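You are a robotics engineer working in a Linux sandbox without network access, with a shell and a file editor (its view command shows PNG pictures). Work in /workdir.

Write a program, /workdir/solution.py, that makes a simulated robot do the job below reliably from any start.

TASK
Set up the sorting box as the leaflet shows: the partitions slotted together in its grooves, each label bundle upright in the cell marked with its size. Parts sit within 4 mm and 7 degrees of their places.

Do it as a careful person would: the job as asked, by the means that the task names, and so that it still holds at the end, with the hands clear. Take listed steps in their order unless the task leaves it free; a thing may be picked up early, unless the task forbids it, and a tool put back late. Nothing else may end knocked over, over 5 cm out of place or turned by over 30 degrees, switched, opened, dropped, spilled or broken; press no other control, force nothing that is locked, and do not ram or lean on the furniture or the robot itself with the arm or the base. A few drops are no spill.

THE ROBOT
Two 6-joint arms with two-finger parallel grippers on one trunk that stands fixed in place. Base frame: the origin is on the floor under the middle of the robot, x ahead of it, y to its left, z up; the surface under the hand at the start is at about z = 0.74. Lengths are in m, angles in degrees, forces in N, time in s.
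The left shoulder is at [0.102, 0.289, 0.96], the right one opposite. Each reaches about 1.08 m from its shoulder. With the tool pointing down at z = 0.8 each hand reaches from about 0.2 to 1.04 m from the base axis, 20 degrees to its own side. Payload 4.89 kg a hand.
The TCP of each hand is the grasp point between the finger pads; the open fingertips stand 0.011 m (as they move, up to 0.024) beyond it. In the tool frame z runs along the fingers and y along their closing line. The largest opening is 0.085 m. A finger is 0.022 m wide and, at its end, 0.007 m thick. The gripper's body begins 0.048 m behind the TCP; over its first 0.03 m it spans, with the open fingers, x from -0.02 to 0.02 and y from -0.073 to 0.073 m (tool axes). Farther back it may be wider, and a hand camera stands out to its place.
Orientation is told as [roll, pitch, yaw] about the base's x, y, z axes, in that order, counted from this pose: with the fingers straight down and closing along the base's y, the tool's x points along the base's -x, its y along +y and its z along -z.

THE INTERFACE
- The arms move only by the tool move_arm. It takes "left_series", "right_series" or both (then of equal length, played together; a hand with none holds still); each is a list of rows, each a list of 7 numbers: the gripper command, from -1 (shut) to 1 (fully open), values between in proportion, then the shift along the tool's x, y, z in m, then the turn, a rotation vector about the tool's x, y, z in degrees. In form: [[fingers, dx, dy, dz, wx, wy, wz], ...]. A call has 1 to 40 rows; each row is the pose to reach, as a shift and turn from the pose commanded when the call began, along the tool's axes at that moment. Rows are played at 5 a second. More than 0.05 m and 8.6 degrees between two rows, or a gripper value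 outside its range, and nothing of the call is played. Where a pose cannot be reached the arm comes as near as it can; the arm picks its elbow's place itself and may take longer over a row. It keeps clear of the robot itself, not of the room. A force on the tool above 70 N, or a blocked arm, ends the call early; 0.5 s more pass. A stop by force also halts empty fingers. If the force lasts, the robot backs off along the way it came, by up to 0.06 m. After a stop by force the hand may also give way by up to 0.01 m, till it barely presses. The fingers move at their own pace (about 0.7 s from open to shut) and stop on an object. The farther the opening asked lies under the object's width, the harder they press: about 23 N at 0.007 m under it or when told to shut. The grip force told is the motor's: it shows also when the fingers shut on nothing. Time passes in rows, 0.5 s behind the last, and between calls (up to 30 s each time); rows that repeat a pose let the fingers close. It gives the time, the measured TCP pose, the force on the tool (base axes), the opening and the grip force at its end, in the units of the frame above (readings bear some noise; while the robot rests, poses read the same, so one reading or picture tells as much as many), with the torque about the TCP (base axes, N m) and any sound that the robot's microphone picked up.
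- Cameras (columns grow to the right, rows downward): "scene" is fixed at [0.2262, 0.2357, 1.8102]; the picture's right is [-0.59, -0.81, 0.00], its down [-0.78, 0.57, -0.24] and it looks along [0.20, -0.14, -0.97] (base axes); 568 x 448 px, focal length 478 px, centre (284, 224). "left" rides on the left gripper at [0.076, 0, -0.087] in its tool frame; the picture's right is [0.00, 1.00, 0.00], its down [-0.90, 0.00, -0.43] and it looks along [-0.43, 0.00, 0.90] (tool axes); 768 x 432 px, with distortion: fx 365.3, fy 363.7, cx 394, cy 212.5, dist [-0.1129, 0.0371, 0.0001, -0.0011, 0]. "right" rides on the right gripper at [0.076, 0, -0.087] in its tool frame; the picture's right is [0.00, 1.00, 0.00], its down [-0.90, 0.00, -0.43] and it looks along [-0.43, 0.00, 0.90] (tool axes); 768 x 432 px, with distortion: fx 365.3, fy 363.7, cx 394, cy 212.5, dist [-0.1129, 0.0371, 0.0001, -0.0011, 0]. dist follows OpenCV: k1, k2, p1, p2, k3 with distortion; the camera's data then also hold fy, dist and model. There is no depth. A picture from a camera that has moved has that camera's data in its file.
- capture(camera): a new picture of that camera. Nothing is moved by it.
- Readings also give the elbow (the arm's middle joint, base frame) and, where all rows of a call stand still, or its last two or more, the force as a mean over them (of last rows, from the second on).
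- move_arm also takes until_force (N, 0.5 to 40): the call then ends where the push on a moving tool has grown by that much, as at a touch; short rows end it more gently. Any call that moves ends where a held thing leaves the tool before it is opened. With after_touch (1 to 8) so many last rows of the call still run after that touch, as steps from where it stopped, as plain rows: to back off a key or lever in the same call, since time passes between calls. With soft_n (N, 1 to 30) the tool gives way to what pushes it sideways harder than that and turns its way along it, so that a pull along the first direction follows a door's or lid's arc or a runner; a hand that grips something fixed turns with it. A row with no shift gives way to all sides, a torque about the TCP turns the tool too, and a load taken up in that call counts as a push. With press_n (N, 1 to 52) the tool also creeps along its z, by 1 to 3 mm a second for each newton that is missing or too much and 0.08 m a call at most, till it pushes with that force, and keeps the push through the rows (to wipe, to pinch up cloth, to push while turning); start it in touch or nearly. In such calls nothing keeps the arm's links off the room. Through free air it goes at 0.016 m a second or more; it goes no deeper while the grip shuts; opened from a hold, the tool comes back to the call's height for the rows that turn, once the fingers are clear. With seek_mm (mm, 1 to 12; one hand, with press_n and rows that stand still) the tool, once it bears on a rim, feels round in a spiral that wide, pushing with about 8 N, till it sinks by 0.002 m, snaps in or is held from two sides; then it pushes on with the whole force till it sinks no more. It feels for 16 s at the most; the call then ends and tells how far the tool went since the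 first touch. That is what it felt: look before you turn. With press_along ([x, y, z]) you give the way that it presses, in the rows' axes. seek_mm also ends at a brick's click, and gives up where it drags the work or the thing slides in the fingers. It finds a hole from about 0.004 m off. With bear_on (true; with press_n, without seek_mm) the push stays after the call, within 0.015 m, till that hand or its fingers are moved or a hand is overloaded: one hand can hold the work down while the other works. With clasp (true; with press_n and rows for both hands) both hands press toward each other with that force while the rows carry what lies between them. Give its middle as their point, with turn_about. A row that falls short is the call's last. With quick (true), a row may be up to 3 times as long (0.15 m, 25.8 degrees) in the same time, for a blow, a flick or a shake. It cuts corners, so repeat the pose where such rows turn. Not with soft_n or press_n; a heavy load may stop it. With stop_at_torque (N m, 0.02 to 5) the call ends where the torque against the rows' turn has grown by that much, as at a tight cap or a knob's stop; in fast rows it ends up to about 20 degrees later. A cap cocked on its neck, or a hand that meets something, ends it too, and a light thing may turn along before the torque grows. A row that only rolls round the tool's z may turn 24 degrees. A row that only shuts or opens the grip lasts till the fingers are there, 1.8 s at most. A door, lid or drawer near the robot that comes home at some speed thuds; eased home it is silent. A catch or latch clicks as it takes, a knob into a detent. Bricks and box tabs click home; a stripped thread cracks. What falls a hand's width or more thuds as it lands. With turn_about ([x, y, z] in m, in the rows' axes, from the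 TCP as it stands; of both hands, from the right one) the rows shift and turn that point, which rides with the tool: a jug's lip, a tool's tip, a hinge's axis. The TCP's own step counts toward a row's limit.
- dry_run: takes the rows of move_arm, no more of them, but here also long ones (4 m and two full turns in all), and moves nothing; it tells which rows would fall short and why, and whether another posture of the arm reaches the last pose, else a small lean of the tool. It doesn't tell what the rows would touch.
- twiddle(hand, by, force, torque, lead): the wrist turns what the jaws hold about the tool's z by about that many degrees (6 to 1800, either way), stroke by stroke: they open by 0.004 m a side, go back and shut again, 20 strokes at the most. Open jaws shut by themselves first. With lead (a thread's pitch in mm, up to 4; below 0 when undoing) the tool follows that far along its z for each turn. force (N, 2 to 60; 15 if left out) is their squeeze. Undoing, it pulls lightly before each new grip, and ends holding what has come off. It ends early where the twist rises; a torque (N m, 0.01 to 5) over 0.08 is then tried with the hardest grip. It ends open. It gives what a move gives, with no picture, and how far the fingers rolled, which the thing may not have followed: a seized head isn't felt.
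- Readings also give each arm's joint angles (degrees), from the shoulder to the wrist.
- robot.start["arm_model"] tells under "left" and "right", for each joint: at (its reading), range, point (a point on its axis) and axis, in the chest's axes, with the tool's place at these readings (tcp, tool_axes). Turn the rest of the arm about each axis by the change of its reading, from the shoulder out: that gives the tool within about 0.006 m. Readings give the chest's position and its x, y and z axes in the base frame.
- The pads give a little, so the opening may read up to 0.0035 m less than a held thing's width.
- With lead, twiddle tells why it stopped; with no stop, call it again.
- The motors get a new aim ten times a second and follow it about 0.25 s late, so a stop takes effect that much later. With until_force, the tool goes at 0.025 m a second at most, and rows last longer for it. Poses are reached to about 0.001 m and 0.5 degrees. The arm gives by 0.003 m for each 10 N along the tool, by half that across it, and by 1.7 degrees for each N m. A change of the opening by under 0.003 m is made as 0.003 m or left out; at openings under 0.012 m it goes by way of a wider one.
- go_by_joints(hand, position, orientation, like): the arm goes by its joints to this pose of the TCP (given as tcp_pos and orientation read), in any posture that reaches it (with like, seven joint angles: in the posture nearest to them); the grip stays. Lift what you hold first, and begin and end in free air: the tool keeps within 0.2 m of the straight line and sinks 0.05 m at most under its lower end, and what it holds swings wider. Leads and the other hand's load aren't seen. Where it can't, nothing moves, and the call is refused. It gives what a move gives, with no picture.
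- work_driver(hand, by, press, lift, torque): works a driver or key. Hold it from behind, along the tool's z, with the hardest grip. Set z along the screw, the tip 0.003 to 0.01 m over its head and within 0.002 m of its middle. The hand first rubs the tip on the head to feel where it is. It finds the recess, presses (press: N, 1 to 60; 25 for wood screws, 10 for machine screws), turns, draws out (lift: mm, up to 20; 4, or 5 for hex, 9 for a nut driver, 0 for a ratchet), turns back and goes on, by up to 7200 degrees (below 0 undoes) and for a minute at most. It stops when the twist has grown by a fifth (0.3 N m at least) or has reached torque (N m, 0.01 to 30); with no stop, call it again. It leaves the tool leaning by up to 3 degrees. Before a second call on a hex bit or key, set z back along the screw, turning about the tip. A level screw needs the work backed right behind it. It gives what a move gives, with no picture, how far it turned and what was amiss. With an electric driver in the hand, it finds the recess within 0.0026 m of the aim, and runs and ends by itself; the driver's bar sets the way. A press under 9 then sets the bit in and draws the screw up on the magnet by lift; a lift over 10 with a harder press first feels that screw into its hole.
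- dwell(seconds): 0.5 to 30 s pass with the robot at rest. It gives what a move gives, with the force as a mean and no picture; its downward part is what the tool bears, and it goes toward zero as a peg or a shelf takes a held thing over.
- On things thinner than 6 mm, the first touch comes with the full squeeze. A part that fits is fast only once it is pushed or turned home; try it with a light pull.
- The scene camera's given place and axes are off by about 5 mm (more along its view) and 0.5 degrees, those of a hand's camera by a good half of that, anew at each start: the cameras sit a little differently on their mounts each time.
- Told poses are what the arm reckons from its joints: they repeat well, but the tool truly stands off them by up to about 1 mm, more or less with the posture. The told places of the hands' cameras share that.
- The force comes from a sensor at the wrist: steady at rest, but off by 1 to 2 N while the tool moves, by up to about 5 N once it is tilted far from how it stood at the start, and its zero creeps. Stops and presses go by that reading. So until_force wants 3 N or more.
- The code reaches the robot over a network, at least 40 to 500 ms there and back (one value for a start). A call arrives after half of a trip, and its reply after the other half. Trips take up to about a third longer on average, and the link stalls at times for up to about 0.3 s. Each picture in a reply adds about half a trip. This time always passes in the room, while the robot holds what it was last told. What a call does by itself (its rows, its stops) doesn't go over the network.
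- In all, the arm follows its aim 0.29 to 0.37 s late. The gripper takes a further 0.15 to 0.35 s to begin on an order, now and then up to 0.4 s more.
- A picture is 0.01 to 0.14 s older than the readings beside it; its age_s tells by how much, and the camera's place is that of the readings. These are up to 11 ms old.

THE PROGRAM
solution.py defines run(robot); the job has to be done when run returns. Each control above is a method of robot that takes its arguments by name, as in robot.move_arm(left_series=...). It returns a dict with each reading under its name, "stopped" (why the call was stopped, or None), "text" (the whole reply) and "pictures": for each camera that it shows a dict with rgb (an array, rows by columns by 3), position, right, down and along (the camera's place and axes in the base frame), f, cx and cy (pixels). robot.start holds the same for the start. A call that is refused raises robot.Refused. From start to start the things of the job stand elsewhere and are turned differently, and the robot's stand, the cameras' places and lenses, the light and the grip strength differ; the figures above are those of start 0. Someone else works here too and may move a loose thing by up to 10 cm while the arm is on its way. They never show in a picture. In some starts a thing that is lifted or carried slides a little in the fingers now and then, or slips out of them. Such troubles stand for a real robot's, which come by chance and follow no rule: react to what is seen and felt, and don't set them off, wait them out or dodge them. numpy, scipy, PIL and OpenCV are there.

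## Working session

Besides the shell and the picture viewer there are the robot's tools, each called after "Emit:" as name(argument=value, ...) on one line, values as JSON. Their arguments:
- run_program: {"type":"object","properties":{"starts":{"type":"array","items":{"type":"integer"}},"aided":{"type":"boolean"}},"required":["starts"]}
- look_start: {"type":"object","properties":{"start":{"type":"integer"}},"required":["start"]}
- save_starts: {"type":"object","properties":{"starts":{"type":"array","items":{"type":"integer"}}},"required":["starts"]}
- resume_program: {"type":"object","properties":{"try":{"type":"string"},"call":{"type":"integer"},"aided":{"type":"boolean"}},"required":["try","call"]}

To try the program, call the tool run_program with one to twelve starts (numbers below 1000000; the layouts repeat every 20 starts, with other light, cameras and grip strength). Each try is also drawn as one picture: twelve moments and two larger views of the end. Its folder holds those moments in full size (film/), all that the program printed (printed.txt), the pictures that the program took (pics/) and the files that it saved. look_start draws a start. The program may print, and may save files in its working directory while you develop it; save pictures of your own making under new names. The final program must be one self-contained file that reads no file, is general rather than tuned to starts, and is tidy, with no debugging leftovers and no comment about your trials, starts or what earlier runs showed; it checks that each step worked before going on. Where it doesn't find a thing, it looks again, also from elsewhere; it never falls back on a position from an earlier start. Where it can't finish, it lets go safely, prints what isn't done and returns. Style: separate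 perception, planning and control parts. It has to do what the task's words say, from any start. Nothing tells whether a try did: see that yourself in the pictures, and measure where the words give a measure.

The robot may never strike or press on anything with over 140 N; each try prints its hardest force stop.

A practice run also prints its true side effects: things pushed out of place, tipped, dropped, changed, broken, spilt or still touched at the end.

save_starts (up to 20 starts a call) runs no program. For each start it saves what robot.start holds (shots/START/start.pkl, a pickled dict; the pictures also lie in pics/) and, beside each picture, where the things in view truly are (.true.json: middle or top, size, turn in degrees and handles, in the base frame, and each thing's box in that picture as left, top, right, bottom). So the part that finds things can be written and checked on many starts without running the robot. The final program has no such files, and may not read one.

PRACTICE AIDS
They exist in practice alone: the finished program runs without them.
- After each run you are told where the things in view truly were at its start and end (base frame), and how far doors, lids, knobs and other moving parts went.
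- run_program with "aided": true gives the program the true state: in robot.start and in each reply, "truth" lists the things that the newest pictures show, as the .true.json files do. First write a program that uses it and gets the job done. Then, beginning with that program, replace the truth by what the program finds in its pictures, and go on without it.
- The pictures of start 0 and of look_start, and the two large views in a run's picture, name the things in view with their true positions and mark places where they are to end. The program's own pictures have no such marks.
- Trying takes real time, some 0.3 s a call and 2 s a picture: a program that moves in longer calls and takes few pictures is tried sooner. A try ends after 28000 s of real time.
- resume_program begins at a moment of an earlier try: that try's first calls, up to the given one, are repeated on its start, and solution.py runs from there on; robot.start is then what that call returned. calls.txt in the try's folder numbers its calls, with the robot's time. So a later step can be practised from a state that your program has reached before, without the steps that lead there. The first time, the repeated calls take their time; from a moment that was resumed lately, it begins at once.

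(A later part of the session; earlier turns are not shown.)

Emit:
run_program(starts=[342,345,355,356,357,358,359,361,363,366])

```text
start 342: the program ran to its end; ended at 745 s after 314 calls; force stops 0; side effects: none; picture: runs/034_start342/film.png
truly, at the start (base frame, m): long partition middle [0.605, 0.168, 0.766], turned -90.0 degrees; cross partition middle [0.53, 0.168, 0.77], turned -90.0 degrees; cross partition middle [0.455, 0.168, 0.77], turned -90.0 degrees; label bundle middle [0.702, -0.167, 0.755], turned 106.0 degrees; label bundle middle [0.534, -0.138, 0.773], turned 148.0 degrees; label bundle middle [0.626, -0.053, 0.773], turned 123.0 degrees; label bundle middle [0.39, 0.092, 0.773], turned -171.0 degrees; label bundle middle [0.648, 0.102, 0.773], turned -60.0 degrees; label bundle middle [0.346, -0.233, 0.755], turned -56.0 degrees; sorting box middle [0.53, 0.005, 0.772], turned -90.0 degrees; sorting board middle [0.525, 0.01, 0.749], turned -90.0 degrees; folded teal t-shirt middle [0.535, 0.386, 0.77], turned -89.0 degrees; yellow t-shirt middle [0.46, -0.377, 0.766], its own corners (two of the hem, then the upper outer ends) [[0.516, -0.332, 0.76], [0.513, -0.364, 0.745], [0.457, -0.349, 0.745], [0.514, -0.481, 0.745]], the middle of its top edge [0.426, -0.393, 0.748], 23% lying open; sorting box leaflet middle [0.811, 0.074, 0.873], turned -93.0 degrees; shirt tray middle [0.57, -0.385, 0.76], turned -90.0 degrees; folded teal t-shirt middle [0.541, 0.391, 0.75], turned -91.0 degrees
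truly, at the end (base frame, m): long partition middle [0.529, 0.006, 0.778], turned -90.0 degrees; cross partition middle [0.53, -0.018, 0.782], turned 1.0 degrees; cross partition middle [0.529, 0.031, 0.782], turned 1.0 degrees; label bundle middle [0.702, -0.167, 0.755], turned 106.0 degrees; label bundle middle [0.534, -0.138, 0.773], turned 148.0 degrees; label bundle middle [0.626, -0.053, 0.773], turned 123.0 degrees; label bundle middle [0.39, 0.092, 0.773], turned -171.0 degrees; label bundle middle [0.648, 0.102, 0.773], turned -61.0 degrees; label bundle middle [0.346, -0.233, 0.755], turned -56.0 degrees
Trying again: the long partition has slipped from the grasp.
SABOTAGE long partition carry 0.85
Trying again: the long partition has slipped from the grasp.
Trying again: the long partition has slipped from the grasp.
Trying again: the left cross partition has slipped from the grasp.
SABOTAGE left cross partition carry 0.25
Trying again: the left cross partition has slipped from the grasp.
SABOTAGE right cross partition lift 0.26
Trying again: the right cross partition has slipped from the grasp.
Giving up: test ends.
Not in place: bundle S, bundle M, bundle L, bundle XL, bundle XXL, bundle XXXL
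calls 314 pics 87 cpu 134

start 345: the program ran to its end; ended at 706 s after 308 calls; force stops 0; side effects: none; picture: runs/034_start345/film.png
truly, at the start (base frame, m): long partition middle [0.555, 0.268, 0.766], turned -90.0 degrees; cross partition middle [0.48, 0.268, 0.77], turned -90.0 degrees; cross partition middle [0.405, 0.268, 0.77], turned -90.0 degrees; label bundle middle [0.36, 0.041, 0.773], turned 46.0 degrees; label bundle middle [0.598, 0.056, 0.773], turned -151.0 degrees; label bundle middle [0.589, -0.081, 0.773], turned 139.0 degrees; label bundle middle [0.365, 0.254, 0.773], turned 72.0 degrees; label bundle middle [0.433, -0.028, 0.773], turned -171.0 degrees; label bundle middle [0.358, -0.037, 0.773], turned 31.0 degrees; folded teal t-shirt middle [0.485, 0.486, 0.77], turned -89.0 degrees; folded teal t-shirt middle [0.491, 0.491, 0.75], turned -91.0 degrees; sorting box middle [0.48, 0.105, 0.772], turned -90.0 degrees; sorting board middle [0.475, 0.11, 0.749], turned -90.0 degrees; sorting box leaflet middle [0.793, 0.11, 0.873], turned -80.0 degrees; red t-shirt middle [0.635, -0.278, 0.767], its own corners (two of the hem, then the upper outer ends) [[0.724, -0.258, 0.746], [0.654, -0.199, 0.759], [0.58, -0.19, 0.755], [0.67, -0.379, 0.745]], the middle of its top edge [0.528, -0.245, 0.758], 24% lying open; shirt tray middle [0.52, -0.285, 0.76], turned -90.0 degrees
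truly, at the end (base frame, m): long partition middle [0.478, 0.106, 0.778], turned -89.0 degrees; cross partition middle [0.479, 0.082, 0.782], turned -179.0 degrees; cross partition middle [0.477, 0.131, 0.782], turned 1.0 degrees; label bundle middle [0.36, 0.041, 0.773], turned 46.0 degrees; label bundle middle [0.598, 0.056, 0.773], turned -151.0 degrees; label bundle middle [0.589, -0.081, 0.773], turned 139.0 degrees; label bundle middle [0.38, 0.162, 0.773], turned 90.0 degrees; label bundle middle [0.433, -0.028, 0.773], turned -171.0 degrees; label bundle middle [0.358, -0.037, 0.773], turned 31.0 degrees
SABOTAGE long partition lift 0.18
Trying again: the long partition has slipped from the grasp.
SABOTAGE left cross partition lift 0.31
Trying again: the left cross partition has slipped from the grasp.
SABOTAGE right cross partition carry 0.67
Trying again: the right cross partition has slipped from the grasp.
Giving up: test ends.
Not in place: bundle S, bundle M, bundle L, bundle XL, bundle XXL, bundle XXXL
calls 308 pics 82 cpu 114

start 355: the program ran to its end; ended at 1624 s after 576 calls; force stops 0; side effects: none; picture: runs/034_start355/film.png
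truly, at the start (base frame, m): long partition middle [0.505, 0.168, 0.766], turned -90.0 degrees; cross partition middle [0.43, 0.168, 0.77], turned -90.0 degrees; cross partition middle [0.355, 0.168, 0.77], turned -90.0 degrees; label bundle middle [0.554, 0.151, 0.773], turned -117.0 degrees; label bundle middle [0.554, -0.199, 0.773], turned -72.0 degrees; label bundle middle [0.308, -0.006, 0.773], turned -87.0 degrees; label bundle middle [0.392, 0.126, 0.773], turned -178.0 degrees; label bundle middle [0.52, -0.001, 0.773], turned -115.0 degrees; label bundle middle [0.537, -0.064, 0.773], turned 95.0 degrees; folded teal t-shirt middle [0.435, 0.386, 0.77], turned -89.0 degrees; red t-shirt middle [0.585, -0.378, 0.767], its own corners (two of the hem, then the upper outer ends) [[0.674, -0.358, 0.746], [0.604, -0.299, 0.759], [0.53, -0.29, 0.755], [0.62, -0.479, 0.745]], the middle of its top edge [0.478, -0.345, 0.758], 24% lying open; folded teal t-shirt middle [0.441, 0.391, 0.75], turned -91.0 degrees; sorting box leaflet middle [0.747, -0.012, 0.873], turned -77.0 degrees; shirt tray middle [0.47, -0.385, 0.76], turned -90.0 degrees; yellow t-shirt middle [0.36, -0.377, 0.766], its own corners (two of the hem, then the upper outer ends) [[0.416, -0.332, 0.76], [0.413, -0.364, 0.745], [0.357, -0.349, 0.745], [0.414, -0.481, 0.745]], the middle of its top edge [0.326, -0.393, 0.748], 23% lying open; sorting box middle [0.43, 0.005, 0.772], turned -90.0 degrees
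truly, at the end (base frame, m): long partition middle [0.489, 0.11, 0.757], turned -85.0 degrees; cross partition middle [0.43, 0.168, 0.77], turned -90.0 degrees; cross partition middle [0.355, 0.168, 0.77], turned -90.0 degrees; label bundle middle [0.346, -0.136, 0.773], turned 180.0 degrees; label bundle middle [0.554, -0.199, 0.773], turned -72.0 degrees; label bundle middle [0.308, -0.006, 0.773], turned -87.0 degrees; label bundle middle [0.392, 0.126, 0.773], turned -178.0 degrees; label bundle middle [0.452, -0.151, 0.773], turned -180.0 degrees; label bundle middle [0.537, -0.064, 0.773], turned 95.0 degrees
SABOTAGE long partition carry 0.2
Trying again: the long partition has slipped from the grasp.
Trying again: there is no room to take the long partition.
Trying again: there is no room to take the long partition.
Trying again: there is no room to take the long partition.
Trying again: there is no room to take the long partition.
Trying again: there is no room to take the long partition.
Trying again: there is no room to take the long partition.
Trying again: there is no room to take the long partition.
Trying again: there is no room to take the long partition.
Trying again: there is no room to take the long partition.
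Trying again: there is no room to take the long partition.
Trying again: there is no room to take the long partition.
Trying again: there is no room to take the long partition.
Trying again: there is no room to take the long partition.
Trying again: there is no room to take the long partition.
Trying again: there is no room to take the long partition.
Trying again: there is no room to take the long partition.
Trying again: there is no room to take the long partition.
Trying again: there is no room to take the long partition.
Trying again: there is no room to take the long partition.
Trying again: there is no room to take the long partition.
Giving up: the long partition could not be put in.
Not in place: long partition, left cross partition, right cross partition, bundle S, bundle M, bundle L, bundle XL, bundle XXL, bundle XXXL
calls 576 pics 186 cpu 631

start 356: the program ran to its end; ended at 652 s after 268 calls; force stops 0; side effects: none; picture: runs/034_start356/film.png
truly, at the start (base frame, m): long partition middle [0.555, 0.218, 0.766], turned -90.0 degrees; cross partition middle [0.48, 0.218, 0.77], turned -90.0 degrees; cross partition middle [0.405, 0.218, 0.77], turned -90.0 degrees; label bundle middle [0.57, 0.061, 0.773], turned 29.0 degrees; label bundle middle [0.368, 0.14, 0.773], turned -114.0 degrees; label bundle middle [0.582, -0.096, 0.773], turned -41.0 degrees; label bundle middle [0.322, -0.176, 0.77], turned 180.0 degrees; label bundle middle [0.443, -0.138, 0.773], turned -83.0 degrees; label bundle middle [0.59, -0.007, 0.773], turned 7.0 degrees; folded teal t-shirt middle [0.485, 0.436, 0.77], turned -89.0 degrees; folded teal t-shirt middle [0.491, 0.441, 0.75], turned -91.0 degrees; sorting box middle [0.48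, 0.055, 0.772], turned -90.0 degrees; sorting box leaflet middle [0.756, 0.077, 0.873], turned -92.0 degrees; sorting board middle [0.475, 0.06, 0.749], turned -90.0 degrees; red t-shirt middle [0.635, -0.328, 0.767], its own corners (two of the hem, then the upper outer ends) [[0.724, -0.308, 0.746], [0.654, -0.249, 0.759], [0.58, -0.24, 0.755], [0.67, -0.429, 0.745]], the middle of its top edge [0.528, -0.295, 0.758], 24% lying open; shirt tray middle [0.52, -0.335, 0.76], turned -90.0 degrees
truly, at the end (base frame, m): long partition middle [0.48, 0.057, 0.778], turned -89.0 degrees; cross partition middle [0.481, 0.032, 0.783], turned -179.0 degrees; cross partition middle [0.48, 0.08, 0.782], turned 1.0 degrees; label bundle middle [0.57, 0.061, 0.773], turned 29.0 degrees; label bundle middle [0.368, 0.14, 0.773], turned -114.0 degrees; label bundle middle [0.582, -0.096, 0.773], turned -41.0 degrees; label bundle middle [0.322, -0.176, 0.77], turned 180.0 degrees; label bundle middle [0.443, -0.138, 0.773], turned -83.0 degrees; label bundle middle [0.59, -0.007, 0.773], turned 7.0 degrees
SABOTAGE long partition carry 0.12
Trying again: the long partition has slipped from the grasp.
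SABOTAGE left cross partition carry 0.37
Trying again: the left cross partition has slipped from the grasp.
SABOTAGE right cross partition carry 0.9
Trying again: the right cross partition has slipped from the grasp.
Giving up: test ends.
Not in place: bundle S, bundle M, bundle L, bundle XL, bundle XXL, bundle XXXL
calls 268 pics 76 cpu 126

start 357: the program ran to its end; ended at 932 s after 367 calls; force stops 0; side effects: none; picture: runs/034_start357/film.png
truly, at the start (base frame, m): long partition middle [0.555, 0.168, 0.766], turned -90.0 degrees; cross partition middle [0.48, 0.168, 0.77], turned -90.0 degrees; cross partition middle [0.405, 0.168, 0.77], turned -90.0 degrees; label bundle middle [0.484, -0.204, 0.773], turned -19.0 degrees; label bundle middle [0.424, -0.206, 0.773], turned -110.0 degrees; label bundle middle [0.593, 0.029, 0.773], turned 59.0 degrees; label bundle middle [0.353, 0.069, 0.773], turned 148.0 degrees; label bundle middle [0.298, -0.188, 0.755], turned 117.0 degrees; label bundle middle [0.449, -0.144, 0.773], turned 31.0 degrees; red t-shirt middle [0.635, -0.378, 0.767], its own corners (two of the hem, then the upper outer ends) [[0.724, -0.358, 0.746], [0.654, -0.299, 0.759], [0.58, -0.29, 0.755], [0.67, -0.479, 0.745]], the middle of its top edge [0.528, -0.345, 0.758], 24% lying open; shirt tray middle [0.52, -0.385, 0.76], turned -90.0 degrees; folded teal t-shirt middle [0.485, 0.386, 0.77], turned -89.0 degrees; yellow t-shirt middle [0.41, -0.377, 0.766], its own corners (two of the hem, then the upper outer ends) [[0.466, -0.332, 0.76], [0.463, -0.364, 0.745], [0.407, -0.349, 0.745], [0.464, -0.481, 0.745]], the middle of its top edge [0.376, -0.393, 0.748], 23% lying open; folded teal t-shirt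 middle [0.491, 0.391, 0.75], turned -91.0 degrees; sorting box middle [0.48, 0.005, 0.772], turned -90.0 degrees; sorting board middle [0.475, 0.01, 0.749], turned -90.0 degrees
truly, at the end (base frame, m): long partition middle [0.48, 0.004, 0.778], turned -90.0 degrees; cross partition middle [0.48, 0.168, 0.77], turned -90.0 degrees; cross partition middle [0.448, 0.14, 0.75], turned -71.0 degrees; label bundle middle [0.484, -0.204, 0.773], turned -19.0 degrees; label bundle middle [0.424, -0.206, 0.773], turned -110.0 degrees; label bundle middle [0.593, 0.029, 0.773], turned 59.0 degrees; label bundle middle [0.353, 0.069, 0.773], turned 148.0 degrees; label bundle middle [0.298, -0.188, 0.755], turned 117.0 degrees; label bundle middle [0.449, -0.144, 0.773], turned 31.0 degrees
SABOTAGE long partition lift 0.52
Trying again: the long partition has slipped from the grasp.
SABOTAGE left cross partition carry 0.26
Trying again: the left cross partition has slipped from the grasp.
Trying again: there is no room to take the left cross partition.
The long partition is not to be found.
Giving up: the long partition could not be put in.
Not in place: long partition, left cross partition, right cross partition, bundle S, bundle M, bundle L, bundle XL, bundle XXL, bundle XXXL
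calls 367 pics 132 cpu 261

start 358: the program ran to its end; ended at 584 s after 222 calls; force stops 0; side effects: none; picture: runs/034_start358/film.png
truly, at the start (base frame, m): long partition middle [0.555, 0.168, 0.766], turned -90.0 degrees; cross partition middle [0.48, 0.168, 0.77], turned -90.0 degrees; cross partition middle [0.405, 0.168, 0.77], turned -90.0 degrees; label bundle middle [0.546, -0.225, 0.773], turned 2.0 degrees; label bundle middle [0.476, -0.187, 0.773], turned -4.0 degrees; label bundle middle [0.347, -0.061, 0.773], turned -138.0 degrees; label bundle middle [0.565, 0.018, 0.773], turned -76.0 degrees; label bundle middle [0.591, -0.085, 0.773], turned -82.0 degrees; label bundle middle [0.375, -0.192, 0.773], turned -130.0 degrees; red t-shirt middle [0.635, -0.378, 0.767], its own corners (two of the hem, then the upper outer ends) [[0.724, -0.358, 0.746], [0.654, -0.299, 0.759], [0.58, -0.29, 0.755], [0.67, -0.479, 0.745]], the middle of its top edge [0.528, -0.345, 0.758], 24% lying open; shirt tray middle [0.52, -0.385, 0.76], turned -90.0 degrees; yellow t-shirt middle [0.41, -0.377, 0.766], its own corners (two of the hem, then the upper outer ends) [[0.466, -0.332, 0.76], [0.463, -0.364, 0.745], [0.407, -0.349, 0.745], [0.464, -0.481, 0.745]], the middle of its top edge [0.376, -0.393, 0.748], 23% lying open; folded teal t-shirt middle [0.485, 0.386, 0.77], turned -89.0 degrees; folded teal t-shirt middle [0.491, 0.391, 0.75], turned -91.0 degrees; sorting box middle [0.48, 0.005, 0.772], turned -90.0 degrees; sorting board middle [0.475, 0.01, 0.749], turned -90.0 degrees
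truly, at the end (base frame, m): long partition middle [0.479, 0.004, 0.778], turned -90.0 degrees; cross partition middle [0.479, -0.02, 0.782], turned 180.0 degrees; cross partition middle [0.479, 0.028, 0.782], turned 180.0 degrees; label bundle middle [0.546, -0.225, 0.773], turned 2.0 degrees; label bundle middle [0.476, -0.187, 0.773], turned -4.0 degrees; label bundle middle [0.347, -0.061, 0.773], turned -138.0 degrees; label bundle middle [0.565, 0.018, 0.773], turned -76.0 degrees; label bundle middle [0.591, -0.085, 0.773], turned -82.0 degrees; label bundle middle [0.375, -0.192, 0.773], turned -130.0 degrees
SABOTAGE long partition carry 0.76
Trying again: the long partition has slipped from the grasp.
SABOTAGE left cross partition carry 0.26
Trying again: the left cross partition has slipped from the grasp.
SABOTAGE right cross partition carry 0.48
Trying again: the right cross partition has slipped from the grasp.
Giving up: test ends.
Not in place: bundle S, bundle M, bundle L, bundle XL, bundle XXL, bundle XXXL
calls 222 pics 62 cpu 115

start 359: the program ran to its end; ended at 741 s after 264 calls; force stops 0; side effects: none; picture: runs/034_start359/film.png
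truly, at the start (base frame, m): long partition middle [0.555, 0.118, 0.766], turned -90.0 degrees; cross partition middle [0.48, 0.118, 0.77], turned -90.0 degrees; cross partition middle [0.405, 0.118, 0.77], turned -90.0 degrees; label bundle middle [0.602, -0.215, 0.773], turned 176.0 degrees; label bundle middle [0.559, -0.267, 0.773], turned -178.0 degrees; label bundle middle [0.608, 0.023, 0.773], turned 173.0 degrees; label bundle middle [0.575, -0.121, 0.773], turned 98.0 degrees; label bundle middle [0.382, -0.151, 0.773], turned -108.0 degrees; label bundle middle [0.348, -0.078, 0.773], turned -133.0 degrees; sorting box middle [0.48, -0.045, 0.772], turned -90.0 degrees; sorting board middle [0.475, -0.04, 0.749], turned -90.0 degrees; sorting box leaflet middle [0.765, -0.059, 0.873], turned -91.0 degrees; folded teal t-shirt middle [0.485, 0.336, 0.77], turned -89.0 degrees; yellow t-shirt middle [0.41, -0.427, 0.766], its own corners (two of the hem, then the upper outer ends) [[0.466, -0.382, 0.76], [0.463, -0.414, 0.745], [0.407, -0.399, 0.745], [0.464, -0.531, 0.745]], the middle of its top edge [0.376, -0.443, 0.748], 23% lying open; folded teal t-shirt middle [0.491, 0.341, 0.75], turned -91.0 degrees; shirt tray middle [0.52, -0.435, 0.76], turned -90.0 degrees
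truly, at the end (base frame, m): long partition middle [0.481, -0.047, 0.778], turned -90.0 degrees; cross partition middle [0.481, -0.071, 0.782], turned 180.0 degrees; cross partition middle [0.481, -0.023, 0.782], turned 0.0 degrees; label bundle middle [0.602, -0.215, 0.773], turned 176.0 degrees; label bundle middle [0.559, -0.267, 0.773], turned -178.0 degrees; label bundle middle [0.608, 0.023, 0.773], turned 173.0 degrees; label bundle middle [0.575, -0.121, 0.773], turned 98.0 degrees; label bundle middle [0.382, -0.151, 0.773], turned -108.0 degrees; label bundle middle [0.348, -0.078, 0.773], turned -133.0 degrees
SABOTAGE long partition carry 0.38
Trying again: the long partition has slipped from the grasp.
SABOTAGE left cross partition lift 0.84
Trying again: the left cross partition has slipped from the grasp.
Trying again: the left cross partition has slipped from the grasp.
Trying again: the left cross partition has slipped from the grasp.
SABOTAGE right cross partition carry 0.17
Trying again: the right cross partition has slipped from the grasp.
Giving up: test ends.
Not in place: bundle S, bundle M, bundle L, bundle XL, bundle XXL, bundle XXXL
calls 264 pics 70 cpu 119

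start 361: the program ran to its end; ended at 1135 s after 433 calls; force stops 0; side effects: none; picture: runs/034_start361/film.png
truly, at the start (base frame, m): long partition middle [0.505, 0.118, 0.766], turned -90.0 degrees; cross partition middle [0.43, 0.118, 0.77], turned -90.0 degrees; cross partition middle [0.355, 0.118, 0.77], turned -90.0 degrees; label bundle middle [0.505, -0.178, 0.773], turned -86.0 degrees; label bundle middle [0.554, -0.125, 0.773], turned 75.0 degrees; label bundle middle [0.546, -0.245, 0.773], turned -108.0 degrees; label bundle middle [0.267, -0.034, 0.769], turned 42.0 degrees; label bundle middle [0.286, -0.136, 0.773], turned -135.0 degrees; label bundle middle [0.526, -0.008, 0.773], turned 169.0 degrees; folded teal t-shirt middle [0.435, 0.336, 0.77], turned -89.0 degrees; sorting box leaflet middle [0.737, 0.017, 0.873], turned -98.0 degrees; folded teal t-shirt middle [0.441, 0.341, 0.75], turned -91.0 degrees; sorting box middle [0.43, -0.045, 0.772], turned -90.0 degrees; red t-shirt middle [0.585, -0.428, 0.767], its own corners (two of the hem, then the upper outer ends) [[0.674, -0.408, 0.746], [0.604, -0.349, 0.759], [0.53, -0.34, 0.755], [0.62, -0.529, 0.745]], the middle of its top edge [0.478, -0.395, 0.758], 24% lying open; sorting board middle [0.425, -0.04, 0.749], turned -90.0 degrees; shirt tray middle [0.47, -0.435, 0.76], turned -90.0 degrees
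truly, at the end (base frame, m): long partition middle [0.438, -0.041, 0.778], turned 88.0 degrees; cross partition middle [0.436, -0.065, 0.782], turned -2.0 degrees; cross partition middle [0.438, -0.016, 0.782], turned -2.0 degrees; label bundle middle [0.507, -0.17, 0.773], turned -87.0 degrees; label bundle middle [0.556, -0.117, 0.773], turned 74.0 degrees; label bundle middle [0.547, -0.237, 0.773], turned -108.0 degrees; label bundle middle [0.242, -0.004, 0.755], turned 51.0 degrees; label bundle middle [0.288, -0.126, 0.773], turned -136.0 degrees; label bundle middle [0.406, -0.192, 0.773], turned 180.0 degrees
SABOTAGE long partition lift 0.84
Trying again: the long partition has slipped from the grasp.
Trying again: the fingers have missed the long partition.
Trying again: the fingers have missed the long partition.
Trying again: the fingers have missed the long partition.
SABOTAGE left cross partition carry 0.3
Trying again: the left cross partition has slipped from the grasp.
Trying again: the fingers have missed the left cross partition.
SABOTAGE right cross partition lift 0.73
Trying again: the right cross partition has slipped from the grasp.
Giving up: test ends.
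Not in place: bundle S, bundle M, bundle L, bundle XL, bundle XXL, bundle XXXL
calls 433 pics 110 cpu 217

start 363: the program ran to its end; ended at 393 s after 168 calls; force stops 0; side effects: none; picture: runs/034_start363/film.png
truly, at the start (base frame, m): long partition middle [0.505, 0.068, 0.766], turned -90.0 degrees; cross partition middle [0.43, 0.068, 0.77], turned -90.0 degrees; cross partition middle [0.355, 0.068, 0.77], turned -90.0 degrees; label bundle middle [0.515, -0.047, 0.773], turned 48.0 degrees; label bundle middle [0.247, -0.139, 0.755], turned -126.0 degrees; label bundle middle [0.435, -0.225, 0.773], turned -92.0 degrees; label bundle middle [0.539, -0.179, 0.773], turned 115.0 degrees; label bundle middle [0.458, -0.329, 0.773], turned -176.0 degrees; label bundle middle [0.286, -0.031, 0.773], turned 97.0 degrees; sorting box leaflet middle [0.742, -0.111, 0.873], turned -96.0 degrees; red t-shirt middle [0.585, -0.478, 0.767], its own corners (two of the hem, then the upper outer ends) [[0.674, -0.458, 0.746], [0.604, -0.399, 0.759], [0.53, -0.39, 0.755], [0.62, -0.579, 0.745]], the middle of its top edge [0.478, -0.445, 0.758], 24% lying open; sorting box middle [0.43, -0.095, 0.772], turned -90.0 degrees; sorting board middle [0.425, -0.09, 0.749], turned -90.0 degrees; shirt tray middle [0.47, -0.485, 0.76], turned -90.0 degrees; folded teal t-shirt middle [0.435, 0.286, 0.77], turned -89.0 degrees; yellow t-shirt middle [0.36, -0.477, 0.766], its own corners (two of the hem, then the upper outer ends) [[0.416, -0.432, 0.76], [0.413, -0.464, 0.745], [0.357, -0.449, 0.745], [0.414, -0.581, 0.745]], the middle of its top edge [0.326, -0.493, 0.748], 23% lying open
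truly, at the end (base frame, m): long partition middle [0.43, -0.094, 0.778], turned -90.0 degrees; cross partition middle [0.43, -0.118, 0.782], turned 0.0 degrees; cross partition middle [0.43, -0.07, 0.782], turned 1.0 degrees; label bundle middle [0.515, -0.047, 0.773], turned 48.0 degrees; label bundle middle [0.247, -0.139, 0.755], turned -126.0 degrees; label bundle middle [0.435, -0.225, 0.773], turned -92.0 degrees; label bundle middle [0.539, -0.179, 0.773], turned 115.0 degrees; label bundle middle [0.458, -0.329, 0.773], turned -176.0 degrees; label bundle middle [0.286, -0.031, 0.773], turned 97.0 degrees
SABOTAGE long partition lift 0.11
Trying again: the long partition has slipped from the grasp.
SABOTAGE left cross partition lift 0.33
Trying again: the left cross partition has slipped from the grasp.
SABOTAGE right cross partition carry 0.84
Trying again: the right cross partition has slipped from the grasp.
Giving up: test ends.
Not in place: bundle S, bundle M, bundle L, bundle XL, bundle XXL, bundle XXXL
calls 168 pics 50 cpu 83

start 366: the program ran to its end; ended at 562 s after 231 calls; force stops 0; side effects: none; picture: runs/034_start366/film.png
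truly, at the start (base frame, m): long partition middle [0.555, 0.168, 0.766], turned -90.0 degrees; cross partition middle [0.48, 0.168, 0.77], turned -90.0 degrees; cross partition middle [0.405, 0.168, 0.77], turned -90.0 degrees; label bundle middle [0.321, -0.032, 0.77], turned -48.0 degrees; label bundle middle [0.349, -0.16, 0.773], turned 116.0 degrees; label bundle middle [0.595, -0.018, 0.773], turned 98.0 degrees; label bundle middle [0.465, -0.104, 0.773], turned -175.0 degrees; label bundle middle [0.597, 0.118, 0.773], turned 174.0 degrees; label bundle middle [0.569, -0.175, 0.773], turned -1.0 degrees; red t-shirt middle [0.636, -0.377, 0.767], its own corners (two of the hem, then the upper outer ends) [[0.725, -0.358, 0.746], [0.654, -0.299, 0.759], [0.58, -0.29, 0.755], [0.671, -0.479, 0.745]], the middle of its top edge [0.528, -0.345, 0.758], 24% lying open; folded teal t-shirt middle [0.485, 0.386, 0.77], turned -89.0 degrees; folded teal t-shirt middle [0.491, 0.392, 0.75], turned -91.0 degrees; shirt tray middle [0.52, -0.385, 0.76], turned -90.0 degrees; sorting box leaflet middle [0.788, -0.016, 0.873], turned -83.0 degrees; yellow t-shirt middle [0.41, -0.377, 0.766], its own corners (two of the hem, then the upper outer ends) [[0.466, -0.332, 0.76], [0.464, -0.364, 0.745], [0.407, -0.349, 0.745], [0.464, -0.481, 0.745]], the middle of its top edge [0.376, -0.393, 0.748], 23% lying open; sorting box middle [0.48, 0.005, 0.772], turned -90.0 degrees
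truly, at the end (base frame, m): long partition middle [0.479, 0.005, 0.778], turned -90.0 degrees; cross partition middle [0.479, -0.019, 0.782], turned 0.0 degrees; cross partition middle [0.478, 0.029, 0.782], turned 0.0 degrees; label bundle middle [0.321, -0.032, 0.77], turned -48.0 degrees; label bundle middle [0.349, -0.16, 0.773], turned 116.0 degrees; label bundle middle [0.595, -0.018, 0.773], turned 98.0 degrees; label bundle middle [0.465, -0.104, 0.773], turned -175.0 degrees; label bundle middle [0.597, 0.118, 0.773], turned 174.0 degrees; label bundle middle [0.569, -0.175, 0.773], turned -1.0 degrees
SABOTAGE long partition carry 0.08
Trying again: the long partition has slipped from the grasp.
SABOTAGE left cross partition lift 0.72
Trying again: the left cross partition has slipped from the grasp.
SABOTAGE right cross partition lift 0.78
Trying again: the right cross partition has slipped from the grasp.
Giving up: test ends.
Not in place: bundle S, bundle M, bundle L, bundle XL, bundle XXL, bundle XXXL
calls 231 pics 64 cpu 97
```

```bash
cd /workdir && wc -l src/* && ls runs | tail -20
```

```text
  160 src/10_geometry.py
  239 src/20_models.py
  222 src/30_view.py
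  230 src/35_search.py
  212 src/38_scene.py
  369 src/40_plan.py
  159 src/50_control.py
  165 src/55_lookout.py
  271 src/60_job.py
 2027 total
032_start340
032_start344
032_start348
032_start349
032_start350
032_start351
032_start352
032_start353
032_start354
033_start344
034_start342
034_start345
034_start355
034_start356
034_start357
034_start358
034_start359
034_start361
034_start363
034_start366
```

```bash
cd /workdir && cat src/60_job.py
```

```text
# ======================================================================================
# The job
# ======================================================================================

STEPS = 24    # that one part may take


class Job:
    """The left arm puts the parts in while the right one watches; that one also helps to fetch them."""

    def __init__(self, robot):
        self.scene = Scene()
        self.arms = self.arm, self.helper = Arm(robot, "left"), Arm(robot, "right")
        self.lookout = Lookout(robot, self.scene, self.arm, self.helper)
        self.failed = collections.defaultdict(list)    # the holds that came to nothing, by part
        self.cleared = set()    # parts, each with another one that was moved out of its way
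        self.steps = collections.Counter()    # taken so far, by part
        self.entries = 0    # tries to put the held part in

    def make_way_for(self, arm):
        self.lookout.park(self.helper if arm is self.arm else self.arm)

    def planner(self, arm):
        self.make_way_for(arm)
        reaches = functools.partial(arm.reaches, height=self.lookout.travel_height(arm))
        return Planner(self.scene, arm.side, reaches, self.failed)

    def rise(self, arm):
        arm.rise(self.lookout.travel_height(arm))

    # ---- handling

    def pick(self, arm, part, grasp):
        """Takes a part and lifts it."""
        tool = backed(part.pose @ inverse(grasp.hold), APPROACH)
        arm.grip = grasp.opening
        above = raised(tool, max(0, self.scene.level + TALLEST - lowest_point(tool, grasp.opening)))
        arrived = arm.travel(above, self.lookout.travel_height(arm))
        if arrived and above[2, 3] > tool[2, 3]:
            arrived = arm.feel(tool)
        if not (arrived and arm.close_on(part.pose, grasp)):
            self.failed[part.name].append(grasp.hold)
            raise Mishap(f"the fingers have missed the {part.name}")
        arm.hold(part, squared(grasp))
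        straight = unjammed(self.scene, part)
        if straight is not None:    # wedged, it would lift the box along
            arm.feel(straight @ inverse(arm.grasp.hold))
        self.rise(arm)

    def set_down(self, arm, rest, anyway=False):
        """Puts the held part down in a pose on the mat, or anyway on whatever it meets there."""
        part, tool = arm.part, rest @ inverse(arm.grasp.hold)
        self.lookout.send(arm, raised(tool, self.lookout.travel_height(arm) - tool[2, 3]))
        if arm.feel(raised(tool, 0.012), step=5 * MM, force=4) or gap(arm.pose, tool)[0] < 0.015:
            arm.feel(raised(tool, -8 * MM), step=2 * MM, force=4)
        elif not anyway:
            raise Mishap(f"something is in the way of the {part.name}")
        part.pose = rest
        arm.let_go(arm.grasp.opening)
        self.rise(arm)

    def put_aside(self, arm):
        """Puts the held part down wherever there is room."""
        rest = next(self.planner(arm).rests(arm.part, arm.grasp, attitudes_for(arm.part)), None)
        if rest is None:
            raise Mishap(f"there is no room to put the {arm.part.name} down")
        self.set_down(arm, rest, anyway=True)

    def offer(self):
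        """Holds out the right hand's partition. Gives the grasp with which the left hand can take it."""
        helper = self.helper
        for _ in range(3):
            place, grasp = handover(helper.part, helper.grasp)
            if grasp is None:
                break
            self.make_way_for(helper)
            self.lookout.send(helper, place @ inverse(helper.grasp.hold))
            self.lookout.measure_offer(grasp)
            room = clearance(helper.load.pose @ inverse(grasp.hold), grasp.opening, [helper.solid])
            if gap(place, helper.load.pose)[1] < 12 and room > 2 * MM:
                return grasp
        raise Mishap(f"there is no room for both hands on the {helper.part.name}")

    def hand_over(self):
        """Passes a partition from the right hand to the left one."""
        arm, helper, part = self.arm, self.helper, self.helper.part
        grasp = self.offer()
        arm.grip, place = grasp.opening, helper.load.pose
        if not (arm.move(backed(place @ inverse(grasp.hold), APPROACH)) and arm.close_on(place, grasp)):
            raise Mishap(f"the left hand has missed the {part.name}")
        opening = helper.grasp.width + 10 * MM
        helper.hold(None)
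        arm.hold(part, grasp)
        helper.let_go(opening, 0.12)

    def tool_for(self, place):
        """The left hand's pose that puts its part at a place in the box's axes."""
        return self.scene.box.pose @ place @ inverse(self.arm.grasp.hold)

    def enter(self, seat, stages):
        """Lowers the left hand's part into its seat, looking after each stage. Tells if it went in."""
        arm, scene, part = self.arm, self.scene, self.arm.part
        for number, stage in enumerate(stages):
            arrived = arm.feel(*(self.tool_for(seat @ step) for step in stage), step=2 * MM)
            self.lookout.measure_load()
            actual = inverse(scene.box.pose @ seat) @ arm.load.pose
            if not arrived or is_caught(part, actual, stage[-1]):
                return False
            if number and not part.is_bundle:
                seat = seat @ pose(X * actual[0, 3])    # lengthwise, the groove now knows best
        opening, home = arm.grasp.width + 10 * MM, self.tool_for(seat)
        height = release_height(scene, part, home, (arm.grasp.width, opening))
        arm.feel(raised(home, height or -1 * MM), force=8)
        rest = arm.pose[2, 3] - home[2, 3]
        if rest > height + 2.5 * MM:
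            if not part.is_bundle or rest > HIGHEST_RELEASE:
                return False
            arm.move(raised(arm.aim, 2 * MM))    # the fingers have met something
        part.pose = scene.box.pose @ seat
        arm.let_go(opening)
        return True

    def insert(self):
        """Carries the left hand's part to the box, puts it in and takes the hand away."""
        arm, part = self.arm, self.arm.part
        seat = choose_seat(self.scene, part, arm.grasp.hold)
        hover = seat @ entry_stages(part)[0][0]
        self.make_way_for(arm)
        self.lookout.send(arm, raised(self.tool_for(hover), 0.012))
        self.lookout.bring_helper()
        for failures in range(6):
            if self.enter(seat, entry_stages(part, failures)):
                self.rise(arm)
                return
            arm.rise(self.tool_for(hover)[2, 3])
        raise Mishap(f"the {part.name} does not go in")

    # ---- steps

    def find_move(self, part, choose):
        """The move that is chosen for a part by the first arm that has one."""
        return next(filter(None, (choose(self.planner(arm), part) for arm in self.arms)), None)

    def make_move(self, part, move):
        arm = self.arm if move.side == "left" else self.helper
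        from_box = self.scene.is_astray(part)
        self.make_way_for(arm)
        self.pick(arm, part, move.grasp)
        if move.rest is not None:
            self.set_down(arm, move.rest)
        elif arm is self.helper:
            self.hand_over()
        if from_box:    # it may have pulled others out of their seats
            self.lookout.inspect()

    def clear_away(self, part, others):
        """Moves one of some other parts out of a part's way. Tells if there was one to move."""
        for other in others:
            if (part, other) not in self.cleared and self.lookout.look_at(other):
                move = not self.scene.is_seated(other) and self.find_move(other, Planner.move_aside)
                if move:
                    self.make_move(other, move)
                    self.cleared.add((part, other))
                    return True
        return False

    def fetch(self, part):
        """Does the next thing that it takes to get a part into the left hand, fit for the box."""
        scene = self.scene
        if not (self.lookout.look_at(part) or self.lookout.search_for(part)):
            self.steps[part] = STEPS
        elif not (scene.is_seated(part) or self.clear_away(part, strays(scene, part))):
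            move = self.find_move(part, Planner.move) or self.find_move(part, Planner.move_aside)
            if move and move.grasp.cost < AWKWARD or not self.clear_away(part, obstacles(scene, part)):
                if not move:
                    scene.swap_for_twin(part)
                    raise Mishap(f"there is no room to take the {part.name}")
                self.make_move(part, move)

    def check(self, part):
        """Finds out where a part is that was let go of or has fallen."""
        if not self.lookout.look_round(part):
            self.lookout.search_for(part)

    def recover(self):
        """Gets the hands clear after a mishap, and finds what has fallen or moved."""
        for arm in self.arms:
            arm.catch_up()
        fallen = [arm.part for arm in self.arms if arm.has_lost_part]
        for arm in self.arms:
            if arm.has_lost_part:
                self.scene.note_fall(arm.part, arm.load.pose)
                arm.hold(None)
            self.rise(arm)
        if self.helper.part:
            self.put_aside(self.helper)
        for part in fallen:
            self.check(part)
        if not fallen:
            self.lookout.survey()

    def advance(self, part):
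        """Takes the next step that brings a part to its seat."""
        arm = self.arm
        from_above = arm.part is part and arm.grasp.hold[2, 2] < -0.85
        if from_above and self.entries < 2:
            self.entries += 1
            self.insert()
            if not self.scene.track(self.lookout.view_box(), part):
                self.check(part)
        elif arm.part:
            self.put_aside(arm)
        else:
            self.entries = 0
            self.fetch(part)

    def attempt(self, step):
        """Takes a step and gives what it tells, or None after getting over a mishap in it."""
        for action in (step, *[self.recover] * 6):
            try:
                return action()
            except Mishap as mishap:
                print(f"Trying again: {mishap}.")
        raise GiveUp("one mishap follows another")

    def due(self):
        """The first part of the leaflet that is not in its seat; a stubborn bundle is left for later."""
        for part in itertools.filterfalse(self.scene.is_seated, self.scene.parts):
            if self.steps[part] < STEPS:
                return part
            if not part.is_bundle:
                raise GiveUp(f"the {part.name} could not be put in")
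        return None

    def do(self):
        if not any(self.attempt(self.lookout.get_ready) for _ in range(3)):
            raise GiveUp("the box is not seen well enough")
        for _ in range(3):
            self.steps.clear()
            for part in iter(self.due, None):
                self.steps[part] += 1
                self.attempt(functools.partial(self.advance, part))
            if self.attempt(self.lookout.inspect):
                return
        raise GiveUp("not all parts are in their seats")

    def finish(self):
        """Puts down what the hands still hold and takes them away from the work."""
        for arm in self.arms:
            with contextlib.suppress(Mishap):
                if arm.part:
                    self.rise(arm)
                    self.put_aside(arm)
            with contextlib.suppress(Mishap):
                if arm.part:
                    arm.feel(raised(arm.aim, self.scene.level - arm.aim[2, 3]))
            with contextlib.suppress(Mishap):
                if arm.part:
                    arm.let_go(arm.grasp.opening)
                self.lookout.park(arm)


def run(robot):
    job = Job(robot)
    try:
        job.do()
    except (GiveUp, robot.Refused) as reason:
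        print(f"Giving up: {reason}.")
    job.finish()
    missing = [part.name for part in job.scene.parts if not job.scene.is_seated(part)]
    print("Not in place: " + ", ".join(missing) if missing else "All parts are in their places.")
```

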